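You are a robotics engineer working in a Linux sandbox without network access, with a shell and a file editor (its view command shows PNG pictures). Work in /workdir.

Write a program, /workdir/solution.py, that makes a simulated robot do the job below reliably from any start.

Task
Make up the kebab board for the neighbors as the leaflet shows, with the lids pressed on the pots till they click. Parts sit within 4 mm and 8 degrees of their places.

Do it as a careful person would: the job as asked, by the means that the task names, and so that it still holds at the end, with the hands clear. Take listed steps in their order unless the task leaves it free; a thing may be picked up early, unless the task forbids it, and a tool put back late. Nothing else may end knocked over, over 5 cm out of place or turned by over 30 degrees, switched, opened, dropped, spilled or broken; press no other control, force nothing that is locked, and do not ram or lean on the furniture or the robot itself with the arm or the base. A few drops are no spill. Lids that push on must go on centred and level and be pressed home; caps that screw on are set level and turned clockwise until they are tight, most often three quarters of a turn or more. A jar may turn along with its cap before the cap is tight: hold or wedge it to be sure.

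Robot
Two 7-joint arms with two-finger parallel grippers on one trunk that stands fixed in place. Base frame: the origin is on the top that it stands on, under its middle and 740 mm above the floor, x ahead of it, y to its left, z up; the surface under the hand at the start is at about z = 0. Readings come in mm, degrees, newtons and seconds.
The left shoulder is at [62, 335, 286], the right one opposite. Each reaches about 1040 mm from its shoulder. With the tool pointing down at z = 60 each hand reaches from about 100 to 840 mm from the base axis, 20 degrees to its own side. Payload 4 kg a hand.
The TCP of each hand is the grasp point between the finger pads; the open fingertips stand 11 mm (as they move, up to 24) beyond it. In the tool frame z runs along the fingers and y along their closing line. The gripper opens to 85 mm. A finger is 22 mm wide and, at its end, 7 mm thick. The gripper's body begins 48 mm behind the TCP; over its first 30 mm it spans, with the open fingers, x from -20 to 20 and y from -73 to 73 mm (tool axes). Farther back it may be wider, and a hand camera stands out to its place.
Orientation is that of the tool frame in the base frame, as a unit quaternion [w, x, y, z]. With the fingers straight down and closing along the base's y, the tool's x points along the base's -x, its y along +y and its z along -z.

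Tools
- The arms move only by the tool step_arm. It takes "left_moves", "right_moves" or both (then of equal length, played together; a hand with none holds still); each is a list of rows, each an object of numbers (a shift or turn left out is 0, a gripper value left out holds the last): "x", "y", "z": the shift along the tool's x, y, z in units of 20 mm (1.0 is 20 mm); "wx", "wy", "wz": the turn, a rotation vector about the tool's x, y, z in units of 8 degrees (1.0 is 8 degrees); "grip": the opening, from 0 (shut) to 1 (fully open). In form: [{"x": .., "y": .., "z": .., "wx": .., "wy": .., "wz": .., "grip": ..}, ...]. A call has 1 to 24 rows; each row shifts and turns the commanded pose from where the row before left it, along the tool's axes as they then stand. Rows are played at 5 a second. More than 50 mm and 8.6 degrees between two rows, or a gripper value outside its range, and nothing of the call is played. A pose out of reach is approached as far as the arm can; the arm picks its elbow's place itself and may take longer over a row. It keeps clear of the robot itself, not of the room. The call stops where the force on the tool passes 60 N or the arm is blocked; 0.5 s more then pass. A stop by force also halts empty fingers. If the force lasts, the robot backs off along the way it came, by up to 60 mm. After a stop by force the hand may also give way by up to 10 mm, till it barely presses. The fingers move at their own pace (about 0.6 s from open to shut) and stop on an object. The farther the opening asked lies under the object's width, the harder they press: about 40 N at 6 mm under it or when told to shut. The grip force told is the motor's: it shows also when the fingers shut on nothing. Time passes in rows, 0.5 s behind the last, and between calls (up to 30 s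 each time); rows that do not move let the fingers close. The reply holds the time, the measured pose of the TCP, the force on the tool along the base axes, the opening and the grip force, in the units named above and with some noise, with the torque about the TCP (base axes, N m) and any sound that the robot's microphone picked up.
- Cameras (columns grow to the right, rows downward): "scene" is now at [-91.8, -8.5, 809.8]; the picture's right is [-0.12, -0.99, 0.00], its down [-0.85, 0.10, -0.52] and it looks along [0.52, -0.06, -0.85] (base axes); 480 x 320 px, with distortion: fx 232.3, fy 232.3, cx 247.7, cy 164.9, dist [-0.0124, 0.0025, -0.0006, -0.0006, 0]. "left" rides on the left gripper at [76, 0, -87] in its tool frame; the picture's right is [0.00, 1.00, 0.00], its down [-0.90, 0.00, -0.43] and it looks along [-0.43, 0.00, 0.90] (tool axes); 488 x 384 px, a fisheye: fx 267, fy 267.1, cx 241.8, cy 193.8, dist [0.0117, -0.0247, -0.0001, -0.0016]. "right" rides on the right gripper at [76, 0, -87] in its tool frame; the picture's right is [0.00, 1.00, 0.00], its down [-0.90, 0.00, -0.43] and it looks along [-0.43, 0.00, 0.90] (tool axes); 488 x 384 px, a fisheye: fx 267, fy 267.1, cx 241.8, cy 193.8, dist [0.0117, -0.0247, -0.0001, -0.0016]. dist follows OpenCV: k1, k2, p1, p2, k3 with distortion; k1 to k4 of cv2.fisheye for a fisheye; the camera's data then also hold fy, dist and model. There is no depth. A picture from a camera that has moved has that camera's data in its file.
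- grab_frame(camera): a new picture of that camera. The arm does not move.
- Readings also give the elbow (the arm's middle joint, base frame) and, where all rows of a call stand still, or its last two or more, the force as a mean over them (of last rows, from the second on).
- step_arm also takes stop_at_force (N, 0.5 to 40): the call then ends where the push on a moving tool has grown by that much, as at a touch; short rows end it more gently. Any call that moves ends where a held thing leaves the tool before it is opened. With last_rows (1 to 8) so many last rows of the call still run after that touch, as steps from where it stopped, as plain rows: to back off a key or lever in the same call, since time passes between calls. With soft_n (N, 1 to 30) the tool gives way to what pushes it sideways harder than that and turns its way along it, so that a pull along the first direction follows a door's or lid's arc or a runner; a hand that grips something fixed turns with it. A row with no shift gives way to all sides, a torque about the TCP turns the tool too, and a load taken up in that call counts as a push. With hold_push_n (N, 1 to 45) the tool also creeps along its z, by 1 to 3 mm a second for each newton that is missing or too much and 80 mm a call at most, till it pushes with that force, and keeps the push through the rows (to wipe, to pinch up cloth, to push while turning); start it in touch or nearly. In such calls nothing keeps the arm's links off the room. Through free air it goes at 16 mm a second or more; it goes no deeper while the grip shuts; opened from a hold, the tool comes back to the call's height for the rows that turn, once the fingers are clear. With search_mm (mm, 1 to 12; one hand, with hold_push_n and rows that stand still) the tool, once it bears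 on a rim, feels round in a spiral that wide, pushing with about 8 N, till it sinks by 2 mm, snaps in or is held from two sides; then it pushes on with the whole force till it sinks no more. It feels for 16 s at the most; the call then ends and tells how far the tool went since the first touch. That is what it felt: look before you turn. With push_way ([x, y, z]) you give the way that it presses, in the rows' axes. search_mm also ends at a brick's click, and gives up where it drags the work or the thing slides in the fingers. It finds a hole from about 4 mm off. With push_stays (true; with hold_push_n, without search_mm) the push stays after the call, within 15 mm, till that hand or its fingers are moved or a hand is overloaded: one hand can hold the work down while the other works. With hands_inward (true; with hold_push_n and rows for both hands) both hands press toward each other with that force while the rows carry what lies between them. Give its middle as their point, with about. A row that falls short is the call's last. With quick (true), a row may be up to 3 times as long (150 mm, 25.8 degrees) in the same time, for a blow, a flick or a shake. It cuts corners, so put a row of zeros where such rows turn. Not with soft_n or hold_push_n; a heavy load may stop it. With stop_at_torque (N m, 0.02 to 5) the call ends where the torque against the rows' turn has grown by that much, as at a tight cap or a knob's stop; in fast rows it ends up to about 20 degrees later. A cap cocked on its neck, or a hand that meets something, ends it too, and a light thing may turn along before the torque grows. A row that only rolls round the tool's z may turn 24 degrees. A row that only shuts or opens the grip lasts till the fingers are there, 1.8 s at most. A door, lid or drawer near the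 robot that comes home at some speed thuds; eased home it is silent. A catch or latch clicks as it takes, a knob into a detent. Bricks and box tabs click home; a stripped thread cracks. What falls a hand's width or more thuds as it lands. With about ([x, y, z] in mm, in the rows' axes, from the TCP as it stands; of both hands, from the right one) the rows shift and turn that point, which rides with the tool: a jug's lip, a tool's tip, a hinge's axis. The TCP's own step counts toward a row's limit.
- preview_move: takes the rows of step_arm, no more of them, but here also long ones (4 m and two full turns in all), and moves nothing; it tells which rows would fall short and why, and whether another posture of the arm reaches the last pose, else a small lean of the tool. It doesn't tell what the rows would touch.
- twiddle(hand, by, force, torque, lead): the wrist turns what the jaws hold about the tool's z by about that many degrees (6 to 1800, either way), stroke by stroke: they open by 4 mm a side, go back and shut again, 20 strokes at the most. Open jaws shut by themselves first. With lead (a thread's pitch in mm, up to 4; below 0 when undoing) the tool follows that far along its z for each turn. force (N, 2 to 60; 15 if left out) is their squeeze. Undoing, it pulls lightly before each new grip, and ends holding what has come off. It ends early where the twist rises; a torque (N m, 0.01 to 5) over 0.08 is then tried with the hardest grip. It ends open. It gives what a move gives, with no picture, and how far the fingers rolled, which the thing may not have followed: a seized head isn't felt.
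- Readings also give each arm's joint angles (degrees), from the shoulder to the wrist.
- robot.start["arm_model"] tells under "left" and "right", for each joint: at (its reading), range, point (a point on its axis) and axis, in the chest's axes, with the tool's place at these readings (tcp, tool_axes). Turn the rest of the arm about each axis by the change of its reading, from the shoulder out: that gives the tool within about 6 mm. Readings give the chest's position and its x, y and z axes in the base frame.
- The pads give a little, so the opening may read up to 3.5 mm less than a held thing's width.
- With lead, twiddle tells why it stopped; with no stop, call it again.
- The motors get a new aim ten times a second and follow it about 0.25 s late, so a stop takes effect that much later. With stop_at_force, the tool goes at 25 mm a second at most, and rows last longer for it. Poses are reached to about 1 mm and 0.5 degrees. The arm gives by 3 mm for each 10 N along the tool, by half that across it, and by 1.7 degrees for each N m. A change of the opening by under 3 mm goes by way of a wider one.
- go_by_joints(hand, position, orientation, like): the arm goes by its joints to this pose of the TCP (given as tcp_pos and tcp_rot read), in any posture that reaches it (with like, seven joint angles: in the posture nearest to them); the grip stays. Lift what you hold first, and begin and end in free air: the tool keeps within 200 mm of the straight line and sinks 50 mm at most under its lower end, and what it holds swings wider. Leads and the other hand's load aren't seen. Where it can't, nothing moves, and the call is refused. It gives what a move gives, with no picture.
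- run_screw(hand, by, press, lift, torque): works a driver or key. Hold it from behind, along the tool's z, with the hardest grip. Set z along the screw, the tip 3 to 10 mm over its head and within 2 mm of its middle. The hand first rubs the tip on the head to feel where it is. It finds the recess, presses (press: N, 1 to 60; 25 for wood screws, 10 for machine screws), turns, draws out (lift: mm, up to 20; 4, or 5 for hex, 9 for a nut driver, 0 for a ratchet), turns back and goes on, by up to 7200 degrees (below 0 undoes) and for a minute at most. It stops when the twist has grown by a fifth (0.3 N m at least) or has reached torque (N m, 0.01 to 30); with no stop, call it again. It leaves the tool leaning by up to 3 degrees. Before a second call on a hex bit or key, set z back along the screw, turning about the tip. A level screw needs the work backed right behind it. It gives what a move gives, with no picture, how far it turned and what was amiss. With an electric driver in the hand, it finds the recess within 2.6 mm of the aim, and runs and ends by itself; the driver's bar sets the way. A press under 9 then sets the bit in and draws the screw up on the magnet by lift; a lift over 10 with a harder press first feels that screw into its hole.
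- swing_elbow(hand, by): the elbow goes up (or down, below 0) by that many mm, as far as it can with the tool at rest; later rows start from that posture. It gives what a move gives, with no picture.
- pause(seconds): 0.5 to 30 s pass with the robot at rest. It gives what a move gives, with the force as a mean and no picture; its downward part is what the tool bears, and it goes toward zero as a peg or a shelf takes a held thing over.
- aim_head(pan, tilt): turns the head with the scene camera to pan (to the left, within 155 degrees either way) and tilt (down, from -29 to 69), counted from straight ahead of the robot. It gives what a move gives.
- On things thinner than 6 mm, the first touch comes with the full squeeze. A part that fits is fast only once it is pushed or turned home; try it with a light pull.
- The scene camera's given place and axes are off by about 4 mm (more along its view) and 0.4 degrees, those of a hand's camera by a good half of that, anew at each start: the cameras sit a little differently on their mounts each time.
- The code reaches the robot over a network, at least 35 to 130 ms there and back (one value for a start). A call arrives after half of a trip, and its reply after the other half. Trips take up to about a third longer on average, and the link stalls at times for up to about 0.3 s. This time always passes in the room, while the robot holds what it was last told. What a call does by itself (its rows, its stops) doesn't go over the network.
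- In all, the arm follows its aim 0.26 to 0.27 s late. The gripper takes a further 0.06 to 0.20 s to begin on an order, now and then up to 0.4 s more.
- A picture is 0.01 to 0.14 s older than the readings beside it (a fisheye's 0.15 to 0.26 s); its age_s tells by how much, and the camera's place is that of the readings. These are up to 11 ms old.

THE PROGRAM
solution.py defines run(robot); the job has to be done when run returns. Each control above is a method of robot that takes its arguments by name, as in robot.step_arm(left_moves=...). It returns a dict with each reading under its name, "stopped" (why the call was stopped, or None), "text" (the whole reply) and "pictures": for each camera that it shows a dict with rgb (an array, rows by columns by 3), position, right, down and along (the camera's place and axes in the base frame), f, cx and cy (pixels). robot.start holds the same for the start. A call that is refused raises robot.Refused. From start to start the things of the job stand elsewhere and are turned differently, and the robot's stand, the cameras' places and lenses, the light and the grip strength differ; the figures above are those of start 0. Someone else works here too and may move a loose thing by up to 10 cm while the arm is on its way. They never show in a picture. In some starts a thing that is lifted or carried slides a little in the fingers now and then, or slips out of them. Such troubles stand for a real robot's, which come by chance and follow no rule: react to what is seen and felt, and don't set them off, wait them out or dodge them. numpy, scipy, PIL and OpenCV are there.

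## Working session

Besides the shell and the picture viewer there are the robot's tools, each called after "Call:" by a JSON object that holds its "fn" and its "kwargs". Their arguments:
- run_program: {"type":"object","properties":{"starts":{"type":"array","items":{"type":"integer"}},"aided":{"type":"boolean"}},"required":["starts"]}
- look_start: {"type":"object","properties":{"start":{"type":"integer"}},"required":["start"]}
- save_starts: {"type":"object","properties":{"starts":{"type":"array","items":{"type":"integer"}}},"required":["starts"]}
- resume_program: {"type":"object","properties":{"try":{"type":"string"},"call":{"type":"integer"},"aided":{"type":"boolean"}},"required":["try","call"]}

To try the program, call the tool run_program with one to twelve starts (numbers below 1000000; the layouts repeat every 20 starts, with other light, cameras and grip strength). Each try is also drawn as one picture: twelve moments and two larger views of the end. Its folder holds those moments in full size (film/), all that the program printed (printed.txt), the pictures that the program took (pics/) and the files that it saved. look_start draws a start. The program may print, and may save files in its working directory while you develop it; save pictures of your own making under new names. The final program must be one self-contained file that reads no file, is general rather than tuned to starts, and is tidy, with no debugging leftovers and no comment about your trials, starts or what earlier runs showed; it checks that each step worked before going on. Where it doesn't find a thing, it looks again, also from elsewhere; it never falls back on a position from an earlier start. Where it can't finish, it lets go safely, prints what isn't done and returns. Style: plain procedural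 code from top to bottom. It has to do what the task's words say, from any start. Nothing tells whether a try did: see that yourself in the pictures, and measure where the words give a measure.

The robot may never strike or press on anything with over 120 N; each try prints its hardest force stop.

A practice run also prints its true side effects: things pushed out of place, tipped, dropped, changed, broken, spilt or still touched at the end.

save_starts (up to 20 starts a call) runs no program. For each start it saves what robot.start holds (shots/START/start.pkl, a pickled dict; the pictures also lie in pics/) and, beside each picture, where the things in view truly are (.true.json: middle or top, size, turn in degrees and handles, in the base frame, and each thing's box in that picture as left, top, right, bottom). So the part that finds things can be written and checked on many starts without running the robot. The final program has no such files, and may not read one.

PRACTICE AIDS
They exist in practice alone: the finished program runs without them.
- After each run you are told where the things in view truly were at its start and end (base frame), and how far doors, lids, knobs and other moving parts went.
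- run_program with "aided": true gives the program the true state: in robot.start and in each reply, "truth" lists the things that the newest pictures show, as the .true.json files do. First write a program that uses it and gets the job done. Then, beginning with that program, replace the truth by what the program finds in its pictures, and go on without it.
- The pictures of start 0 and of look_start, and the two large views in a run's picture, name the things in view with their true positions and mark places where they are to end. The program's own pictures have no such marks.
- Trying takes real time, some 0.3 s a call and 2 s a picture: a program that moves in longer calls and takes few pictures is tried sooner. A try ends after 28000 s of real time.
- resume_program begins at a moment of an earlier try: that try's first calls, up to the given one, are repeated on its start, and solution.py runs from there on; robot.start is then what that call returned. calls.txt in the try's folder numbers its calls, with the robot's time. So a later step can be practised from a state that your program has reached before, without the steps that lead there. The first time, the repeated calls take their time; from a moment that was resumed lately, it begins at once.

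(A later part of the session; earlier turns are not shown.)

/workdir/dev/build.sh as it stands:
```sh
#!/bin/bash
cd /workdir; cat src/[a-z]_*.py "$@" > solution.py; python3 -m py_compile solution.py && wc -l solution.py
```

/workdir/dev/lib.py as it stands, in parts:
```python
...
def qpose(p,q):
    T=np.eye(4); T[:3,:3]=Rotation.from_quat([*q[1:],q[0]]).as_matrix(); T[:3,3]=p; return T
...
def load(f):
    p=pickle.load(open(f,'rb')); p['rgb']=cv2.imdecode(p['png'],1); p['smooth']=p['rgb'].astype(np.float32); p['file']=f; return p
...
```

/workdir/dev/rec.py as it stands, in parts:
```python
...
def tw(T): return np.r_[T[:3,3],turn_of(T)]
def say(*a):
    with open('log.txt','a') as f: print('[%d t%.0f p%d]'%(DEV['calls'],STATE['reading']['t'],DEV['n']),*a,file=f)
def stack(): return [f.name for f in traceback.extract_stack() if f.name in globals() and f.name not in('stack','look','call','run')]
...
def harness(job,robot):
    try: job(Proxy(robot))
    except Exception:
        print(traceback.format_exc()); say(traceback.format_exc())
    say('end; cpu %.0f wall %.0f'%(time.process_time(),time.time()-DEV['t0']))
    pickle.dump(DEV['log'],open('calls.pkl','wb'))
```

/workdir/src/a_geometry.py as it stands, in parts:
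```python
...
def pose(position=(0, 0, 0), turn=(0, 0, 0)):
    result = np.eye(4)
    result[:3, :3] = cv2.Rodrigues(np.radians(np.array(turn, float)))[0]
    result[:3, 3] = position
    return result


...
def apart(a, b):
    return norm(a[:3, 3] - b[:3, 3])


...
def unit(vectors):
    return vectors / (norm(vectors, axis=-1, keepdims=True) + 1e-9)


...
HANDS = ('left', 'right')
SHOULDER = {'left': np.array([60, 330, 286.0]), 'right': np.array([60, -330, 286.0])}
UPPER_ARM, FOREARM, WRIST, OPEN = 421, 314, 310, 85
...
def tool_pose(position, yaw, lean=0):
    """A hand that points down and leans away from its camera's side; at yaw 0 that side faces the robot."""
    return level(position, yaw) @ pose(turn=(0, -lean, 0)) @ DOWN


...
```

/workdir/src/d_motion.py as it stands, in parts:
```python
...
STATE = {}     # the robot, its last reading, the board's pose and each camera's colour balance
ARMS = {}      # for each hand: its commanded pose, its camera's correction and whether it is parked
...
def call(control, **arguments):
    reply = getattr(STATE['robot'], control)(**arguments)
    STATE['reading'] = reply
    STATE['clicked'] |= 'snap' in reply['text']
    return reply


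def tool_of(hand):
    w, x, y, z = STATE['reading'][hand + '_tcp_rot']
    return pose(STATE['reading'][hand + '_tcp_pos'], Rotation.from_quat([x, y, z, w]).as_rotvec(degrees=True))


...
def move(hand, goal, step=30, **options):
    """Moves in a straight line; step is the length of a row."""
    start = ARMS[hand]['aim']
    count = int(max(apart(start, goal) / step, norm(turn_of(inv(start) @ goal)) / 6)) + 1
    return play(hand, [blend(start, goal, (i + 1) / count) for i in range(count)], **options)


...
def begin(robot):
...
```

```bash
cd /workdir && cat > dev/ik.py <<'E'
def joints_of(hand, tools, swivels):
    mirror = np.array([1, 1 if hand == 'left' else -1, 1])
    turns = tools[..., :3, :3] * mirror * mirror[:, None]
    arm = tools[..., :3, 3] * mirror - WRIST * turns[..., 2] - SHOULDER['left']
    span = np.clip(norm(arm, axis=-1, keepdims=True), 120, UPPER_ARM + FOREARM - 1)
    along = unit(arm); side = unit(np.cross((0, 0, 1), along)); swivels = np.radians(swivels)[..., None]
    outward = np.cross(along, side) * np.cos(swivels) + side * np.sin(swivels)
    reach = (span ** 2 + UPPER_ARM ** 2 - FOREARM ** 2) / (2 * span)
    elbow = along * reach + outward * np.sqrt(np.maximum(UPPER_ARM ** 2 - reach ** 2, 1))
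    upper, fore, hinge = unit(elbow), unit(along * span - elbow), np.cross(outward, along)
    frames = [np.stack([np.cross(hinge, z), hinge, z], -1) for z in (upper, fore)]
    shoulder = Rotation.from_matrix(frames[0]).as_euler('ZYZ', degrees=True) * (-1, 1, 1)
    wrist = Rotation.from_matrix(frames[1].swapaxes(-1, -2) @ turns * (-1, -1, 1)).as_euler('ZYZ', degrees=True)
    return np.c_[shoulder, np.degrees(np.arccos((upper * fore).sum(-1))), wrist], (elbow + SHOULDER['left']) * mirror
E
cat > dev/k1.py <<'E'
exec(open('/workdir/dev/lib.py').read()); exec(open('dev/ik.py').read())
for d in ('runs/010_start2','runs/010_start0'):
  L=pickle.load(open(d+'/calls.pkl','rb'))
  for c in L[:40:3]:
    for h in HANDS:
        r=c['r']; T=qpose(r[h+'_tcp_pos'],r[h+'_tcp_rot']); sw=np.arange(-100,100,1.)
        J,E=joints_of(h,np.array([T]*len(sw)),sw); i=norm(E-r[h+'_elbow'],axis=1).argmin()
        print(h,sw[i],J[i].round(),np.round(r[h+'_joint angles']),round(norm(E[i]-r[h+'_elbow'])))
E
python3 dev/k1.py | head -30
```

```text
left -19.0 [ -16.   17.   55.   88.  -14.   82. -109.] [ -13.   16.   58.   90.  -14.   82. -108.] 1
right 2.0 [ 43.  20.  -5.  77.   2.  83. 133.] [ 46.  20.  -1.  77.   0.  83. 134.] 1
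left -19.0 [ -16.   17.   55.   88.  -14.   82. -109.] [ -13.   16.   58.   90.  -14.   82. -108.] 1
right -17.0 [-19.  17.  50.  88. -13.  82. 129.] [-15.  16.  56.  89. -13.  82. 131.] 3
left -1.0 [ 32.   5.   8. 117.  -1.  58. 126.] [ 40.   5.  18. 117.  -2.  58. 128.] 3
right -17.0 [-19.  17.  50.  88. -13.  82. 129.] [-15.  16.  56.  89. -13.  82. 131.] 3
left 1.0 [-10.   1. -44. 124.   1.  55. -40.] [ 44.   0.  11. 124.   0.  55. -39.] 2
right -17.0 [-19.  17.  50.  88. -13.  82. 129.] [-15.  16.  56.  89. -13.  82. 131.] 3
left -1.0 [  38.   12.    4.  125.   -1.   43. -123.] [  45.   12.   12.  126.   -4.   43. -120.] 3
right -17.0 [-19.  17.  50.  88. -13.  82. 129.] [-15.  16.  56.  89. -13.  82. 131.] 3
left -27.0 [-10.  22.  67.  88. -20.  84. -13.] [ -6.  21.  71.  89. -20.  84. -12.] 4
right 10.0 [ 55.  44. -14.  69.  10.  68. 115.] [ 56.  44. -11.  68.   8.  68. 117.] 1
left -27.0 [-10.  22.  67.  88. -20.  84. -13.] [ -6.  21.  71.  89. -20.  84. -12.] 4
right -4.0 [66. 36.  6. 73. -4. 71. 40.] [66. 36.  8. 73. -5. 71. 40.] 2
left -27.0 [-10.  22.  67.  88. -20.  84. -13.] [ -6.  21.  71.  89. -20.  84. -12.] 4
right -32.0 [  86.   46.   43.   62.  -29.   82. -105.] [  87.   45.   45.   63.  -30.   83. -104.] 3
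left -27.0 [-10.  22.  67.  88. -20.  84. -13.] [ -6.  21.  71.  90. -20.  84. -12.] 3
right 70.0 [-106.   46. -105.   88.   45.  102.  -53.] [ 72. -47.  75.  89.  46. 101. -52.] 3
left -33.0 [  6.  37.  57. 100. -34.  62. -20.] [  8.  36.  60. 102. -35.  63. -18.] 2
right 70.0 [-106.   46. -105.   87.   45.  103.  -53.] [ 72. -47.  75.  89.  46. 101. -52.] 3
left -34.0 [  3.  43.  52. 105. -43.  53. -13.] [  4.  43.  54. 106. -43.  54. -12.] 2
right 70.0 [-106.   46. -105.   87.   45.  103.  -53.] [ 72. -47.  75.  89.  46. 101. -52.] 3
left -34.0 [  1.  47.  48. 106. -47.  49. -10.] [  2.  46.  50. 108. -47.  49. -10.] 1
right 70.0 [-106.   46. -105.   87.   45.  103.  -53.] [ 72. -47.  75.  89.  46. 101. -52.] 3
left -5.0 [  9.  26.  10.  94. -15.  66.  99.] [ 11.  26.  13.  95. -16.  66. 101.] 2
right 70.0 [-106.   46. -105.   87.   45.  103.  -53.] [ 72. -47.  75.  89.  46. 101. -52.] 3
left -4.0 [ 17.  25.   9. 127.  -8.  28.  89.] [ 18.  25.  11. 127.  -9.  28.  91.] 3
right 70.0 [-106.   46. -105.   87.   45.  103.  -53.] [ 72. -47.  75.  89.  46. 101. -52.] 3
left -5.0 [-43.  12.  17.  88.  -4.  81. 120.] [-38.  12.  24.  88.  -5.  81. 122.] 2
right 53.0 [-44.  41. -88.  97.  41.  84. 131.] [-42.  42. -85.  95.  42.  83. 132.] 2
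```

```bash
cd /workdir && cat > dev/g1.py <<'E'
def quat(T):
    x,y,z,w=Rotation.from_matrix(T[:3,:3]).as_quat(); return [w,x,y,z]
def gj(hand,T,sw):
    J=joints_of(hand,np.array([T]),np.array([sw]))[0][0]; J0=np.array(STATE['reading'][hand+'_joint angles']); t0=STATE['reading']['t']; T0=tool_of(hand)
    try: r=call('go_by_joints',hand=hand,position=T[:3,3].tolist(),orientation=quat(T),like=J.tolist())
    except Exception as e: say('REFUSED',J,e); return
    J1=np.array(r[hand+'_joint angles']); say(hand,'dt %.2f'%(r['t']-t0),'dist %.0f'%apart(T0,T),'maxdJ %.0f'%abs(J1-J0).max(),'J',J1,'dlike',J1-J,'off',tw(inv(T)@tool_of(hand)))
    ARMS[hand]['aim']=T
def test(robot):
    begin(robot)
    gj('right',tool_pose((400,-600,300),180),30)
    h='left'
    gj(h,tool_pose((400,100,260),90),20)
    for p,y,l,s in (((400,200,250),120,0,30),((380,300,200),150,0,40),((350,400,150),180,0,40),((350,400,150),180,0,10),((350,400,150),180,0,-30),((350,400,150),180,0,50),((300,0,150),90,0,20),((300,0,150),270,0,20),((500,350,180),270,0,20),((280,330,150),180,10,45),((300,-100,170),30,0,0),((300,700,330),200,0,30),((300,690,330),200,0,30),((330,0,150),180,0,30)):
        gj(h,tool_pose(p,y,l),s)
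        call('pause',seconds=0.5); say('   after pause',tw(inv(ARMS[h]['aim'])@tool_of(h)))
        move(h,ARMS[h]['aim']@pose((0,0,20))); say('   after down',tw(inv(ARMS[h]['aim'])@tool_of(h)),np.array(STATE['reading'][h+'_joint angles']))
    r=robot.preview_move(left_moves=[{'x':1},{'wz':20}]); say(r)
def run(robot): harness(test,robot)
E
dev/build.sh dev/ik.py dev/rec.py dev/g1.py
```

```text
1147 solution.py
```

Call:
{"fn": "run_program", "kwargs": {"starts": [0], "aided": true}}

```text
start 0: the program ran to its end; ended at 105 s after 45 calls; force stops 0; side effects: none; picture: runs/011_start0/film.png
truly, at the start (base frame, mm): serving board middle [334.0, -17.0, 14.0], turned -89.0 degrees; skewer rest middle [509.0, 342.0, 31.0], turned -88.0 degrees; skewer rest middle [549.0, 343.0, 31.0], turned -88.0 degrees; lamb kebab middle [334.0, 445.0, 17.0], turned -18.0 degrees; lamb kebab middle [319.0, 395.0, 17.0], turned -17.0 degrees; lamb kebab middle [304.0, 344.0, 17.0], turned -15.0 degrees; lamb kebab middle [290.0, 293.0, 17.0], turned -14.0 degrees; rice pot middle [309.0, -379.0, 21.0], turned -59.0 degrees; toasted pita middle [443.0, -337.0, 47.0], turned -94.0 degrees; tzatziki pot middle [320.0, -265.0, 21.0], turned 80.0 degrees; toasted pita middle [436.0, -437.0, 47.0], turned -94.0 degrees; harissa pot middle [230.0, -535.0, 21.0], turned 30.0 degrees; toasted pita middle [429.0, -537.0, 47.0], turned -94.0 degrees; pot lid middle [604.0, -454.0, 5.0], turned 135.0 degrees; pot lid middle [629.0, -356.0, 5.0], turned -111.0 degrees; pot lid middle [166.0, -290.0, 5.0], turned 64.0 degrees
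truly, at the end (base frame, mm): serving board middle [334.0, -17.0, 14.0], turned -89.0 degrees; skewer rest middle [509.0, 342.0, 31.0], turned -88.0 degrees; skewer rest middle [549.0, 343.0, 31.0], turned -88.0 degrees; lamb kebab middle [334.0, 445.0, 17.0], turned -18.0 degrees; lamb kebab middle [319.0, 395.0, 17.0], turned -17.0 degrees; lamb kebab middle [304.0, 344.0, 17.0], turned -15.0 degrees; lamb kebab middle [290.0, 293.0, 17.0], turned -14.0 degrees; rice pot middle [309.0, -379.0, 21.0], turned -59.0 degrees; toasted pita middle [443.0, -337.0, 47.0], turned -94.0 degrees; tzatziki pot middle [320.0, -265.0, 21.0], turned 80.0 degrees; toasted pita middle [436.0, -437.0, 47.0], turned -94.0 degrees; harissa pot middle [230.0, -535.0, 21.0], turned 30.0 degrees; toasted pita middle [429.0, -537.0, 47.0], turned -94.0 degrees; pot lid middle [604.0, -454.0, 5.0], turned 135.0 degrees; pot lid middle [629.0, -356.0, 5.0], turned -111.0 degrees; pot lid middle [166.0, -290.0, 5.0], turned 64.0 degrees
```

```bash
cd /workdir && cut -c1-260 runs/011_start0/log.txt
```

```text
[1 t7 p0] right dt 6.70 dist 321 maxdJ 117 J [-76.   28.7 -59.9  84.8  25.   80.9  15.3] dlike [ 1.7  1.5  1.3 -1.4  1.   0.1 -0. ] off [-0.1 -0.4 -0.3 -0.1 -0.1 -0. ]
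[2 t12 p0] left dt 5.70 dist 69 maxdJ 98 J [  0.9  23.  -46.6  94.7  17.6  70.1  38.8] dlike [ 1.7  1.   2.2 -1.1  0.2 -0.1  0.6] off [-0.1  0.1  0.1 -0.  -0.2  0.2]
[3 t15 p0] left dt 2.30 dist 100 maxdJ 32 J [-30.6  27.2 -73.  103.5  27.5  70.1   9.6] dlike [ 1.6  2.6  0.8 -1.5  2.3  0.4 -1.1] off [-0.1 -0.4  0.1 -0.1  0.1 -0.1]
[4 t16 p0]    after pause [ 0.1 -0.4  0.  -0.1  0.1  0. ]
[5 t17 p0]    after down [-0.6  0.2  0.4 -0.2  0.1  0. ] [-29.2  28.4 -71.1 105.9  29.   67.1   8.2]
[6 t18 p0] left dt 1.90 dist 106 maxdJ 23 J [-51.7  31.8 -80.9 116.2  35.5  63.  -15.2] dlike [ 2.7 -0.1  5.2 -1.4 -0.1 -1.9  2.7] off [ 0.3 -0.4  0.6 -0.2  0.2  0. ]
[7 t20 p0]    after pause [ 0.2 -0.2 -0.3 -0.1  0.1  0.1]
[8 t20 p0]    after down [ 0.4  0.  -0.1 -0.2  0.1  0.1] [-49.3  32.9 -77.7 118.1  37.5  60.  -16.9]
[9 t22 p0] left dt 1.60 dist 109 maxdJ 19 J [-67.9  33.6 -76.1 124.8  41.4  54.1 -32.9] dlike [ 2.7 -0.5  5.6 -1.5 -0.5 -2.1  2.9] off [ 0.4 -0.5  0.1 -0.1  0.1 -0.1]
[10 t23 p0]    after pause [ 0.4  0.1  0.3  0.1  0.1 -0. ]
[11 t24 p0]    after down [ 0.  -0.2  0.5  0.1  0.  -0. ] [-64.6  34.9 -71.9 126.7  44.6  50.8 -35.6]
[12 t26 p0] left dt 2.50 dist 21 maxdJ 35 J [-44.4  16.3 -36.7 125.5  14.3  42.2  -1.6] dlike [-1.3  1.4 -1.1 -0.8  1.4  0.  -0.4] off [-0.1 -0.4  0.2 -0.1  0.1  0.3]
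[13 t28 p0]    after pause [-0.1 -0.4  0.3 -0.1  0.1  0.3]
[14 t28 p0]    after down [-0.1 -0.3  0.6 -0.2  0.1  0.3] [-42.1  19.1 -34.7 127.3  17.3  38.1  -4.6]
[15 t34 p0] left dt 5.50 dist 21 maxdJ 107 J [ 41.3  23.9  72.5 127.8 -30.6  49.2  50.8] dlike [ 1.1 -3.1  0.5  1.5  3.6 -1.  -2.5] off [-0.3  0.1  0.3 -0.1 -0.2 -0.1]
[16 t35 p0]    after pause [-0.3  0.   0.3 -0.1 -0.2 -0.1]
[17 t36 p0]    after down [-0.7 -0.1  1.1 -0.1 -0.5 -0.1] [ 37.   26.2  68.  129.5 -34.6  46.   54.4]
[18 t43 p0] left dt 7.50 dist 21 maxdJ 152 J [-69.4  40.3 -83.5 124.7  47.5  60.2 -40.7] dlike [ 2.2 -1.1  5.7 -1.6 -0.4 -3.   3.2] off [-0.4  0.   0.  -0.2  0.  -0.2]
[19 t44 p0]    after pause [-0.4  0.   0.  -0.2  0.  -0.2]
[20 t45 p0]    after down [-0.7  0.5  0.4 -0.2 -0.1 -0.2] [-67.   42.  -80.2 126.6  51.   57.6 -43.6]
[21 t50 p0] left dt 5.00 dist 403 maxdJ 93 J [ 26.4  30.2 -39.3 106.3  24.   52.   13.1] dlike [ 0.7  1.   0.9 -1.1  0.4  0.1  0.2] off [ 0.1 -0.1 -0.3  0.1 -0.1  0.2]
[22 t51 p0]    after pause [-0.1 -0.1  0.   0.  -0.2 -0. ]
[23 t52 p0]    after down [ 0.  -0.3  0.9 -0.  -0.2  0.2] [ 27.6  32.2 -37.8 107.8  25.7  48.9  11.6]
[24 t62 p0] left dt 9.60 dist 21 maxdJ 176 J [  28.9   29.1  -35.4  106.6   21.4   50.9 -164.6] dlike [ 3.2 -0.1  4.8 -0.8 -2.2 -1.   2.5] off [ 0.1 -0.2  0.5 -0.2  0.  -0.1]
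[25 t63 p0]    after pause [ 0.2 -0.1  0.5 -0.2  0.  -0.1]
[26 t64 p0]    after down [-0.1 -0.2  0.3 -0.   0.2 -0.1] [  31.7   30.4  -31.4  108.1   21.1   47.4 -164.2]
[27 t67 p0] left dt 3.70 dist 406 maxdJ 59 J [ -25.7   29.6  -33.7   98.    18.8   58.1 -104.8] dlike [ 3.1 -0.1  5.  -0.8 -2.4 -0.9  2.6] off [-0.1  0.  -0.1 -0.2  0.  -0.1]
[28 t68 p0]    after pause [-0.1  0.   0.  -0.2  0.  -0.1]
[29 t69 p0]    after down [ 0.2  0.   0.3 -0.   0.  -0. ] [ -24.8   31.1  -32.5   99.7   19.8   55.  -105.6]
[30 t73 p0] left dt 3.70 dist 221 maxdJ 58 J [-58.   36.  -82.6 129.3  36.2  61.5 -48. ] dlike [ 2.4 -1.   5.9 -1.3  0.2 -2.3  3.4] off [-0.4 -0.5  0.5  0.   0.1  0.1]
[31 t74 p0]    after pause [-0.2 -0.3  0.4  0.   0.1  0.1]
[32 t75 p0]    after down [0.5 0.4 0.1 0.  0.  0.1] [-54.9  37.1 -78.6 131.4  39.   57.9 -50.3]
[33 t83 p0] left dt 7.80 dist 432 maxdJ 139 J [60.3 32.2 -0.8 89.   0.8 58.9 88.4] dlike [-0.5  0.1 -0.8 -0.1  0.8  0.1 -0.8] off [-0.3  0.4  0.1 -0.2 -0.3 -0.1]
[34 t84 p0]    after pause [-0.3  0.2  0.1 -0.3 -0.3 -0.2]
[35 t84 p0]    after down [ 0.6 -0.8 -0.2  0.1  0.  -0.1] [60.  33.6 -1.2 90.6  0.8 55.8 88.4]
[36 t92 p0] left dt 7.60 dist 821 maxdJ 154 J [-93.6  28.9 -60.7  78.8  24.9  86.6  14.6] dlike [ 1.   2.2 -0.4 -1.6  1.9  0.7 -0.8] off [ 0.3 -0.2 -0.1 -0.1 -0.1 -0.1]
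[37 t93 p0]    after pause [ 0.4  0.  -0.1 -0.1 -0.1 -0. ]
[38 t94 p0]    after down [-0.3 -0.3  0.  -0.1 -0.2 -0.1] [-93.8  29.5 -59.9  81.8  25.3  83.3  14. ]
[39 t95 p0] left dt 0.90 dist 22 maxdJ 2 J [-93.9  27.5 -60.5  80.4  23.8  85.7  14.4] dlike [ 1.8  1.5  1.6 -1.6  1.   0.2  0.1] off [ 0.5 -0.2 -0.5 -0.1 -0.1 -0. ]
[40 t96 p0]    after pause [-0.2 -0.4  0.  -0.1 -0.1 -0. ]
[41 t97 p0]    after down [ 0.2  0.4  0.1 -0.1 -0.2 -0.1] [-93.9  28.1 -59.8  83.5  24.2  82.4  13.7]
[42 t102 p0] left dt 5.70 dist 709 maxdJ 113 J [ 18.8  35.3 -48.3 102.9  31.6  56.2 -80.1] dlike [ 2.8 -0.2  4.5 -1.1 -1.7 -1.3  2.3] off [ 0.1 -0.1 -0.2  0.   0.2  0.1]
[43 t104 p0]    after pause [ 0.2 -0.2 -0.1  0.   0.1  0.1]
[44 t104 p0]    after down [-0.4  0.4  0.3  0.1  0.1  0.1] [ 20.1  37.  -46.5 104.3  33.2  53.3 -81.5]
[45 t104 p0] harness/test !! every row is in reach
[45 t104 p0] {'stopped': None, 'text': 'every row is in reach', 'every row is in reach': '', 'truth': [{'name': 'serving board', 'centre': [334.0, -17.0, 14.0], 'size': [400.0, 220.0, 28.0], 'yaw': -89.0, 'tilt': 0, 'foot_top_z': [0.0, 28.0]}, {'name': 'skewer
[45 t104 p0] end; cpu 1 wall 79
```

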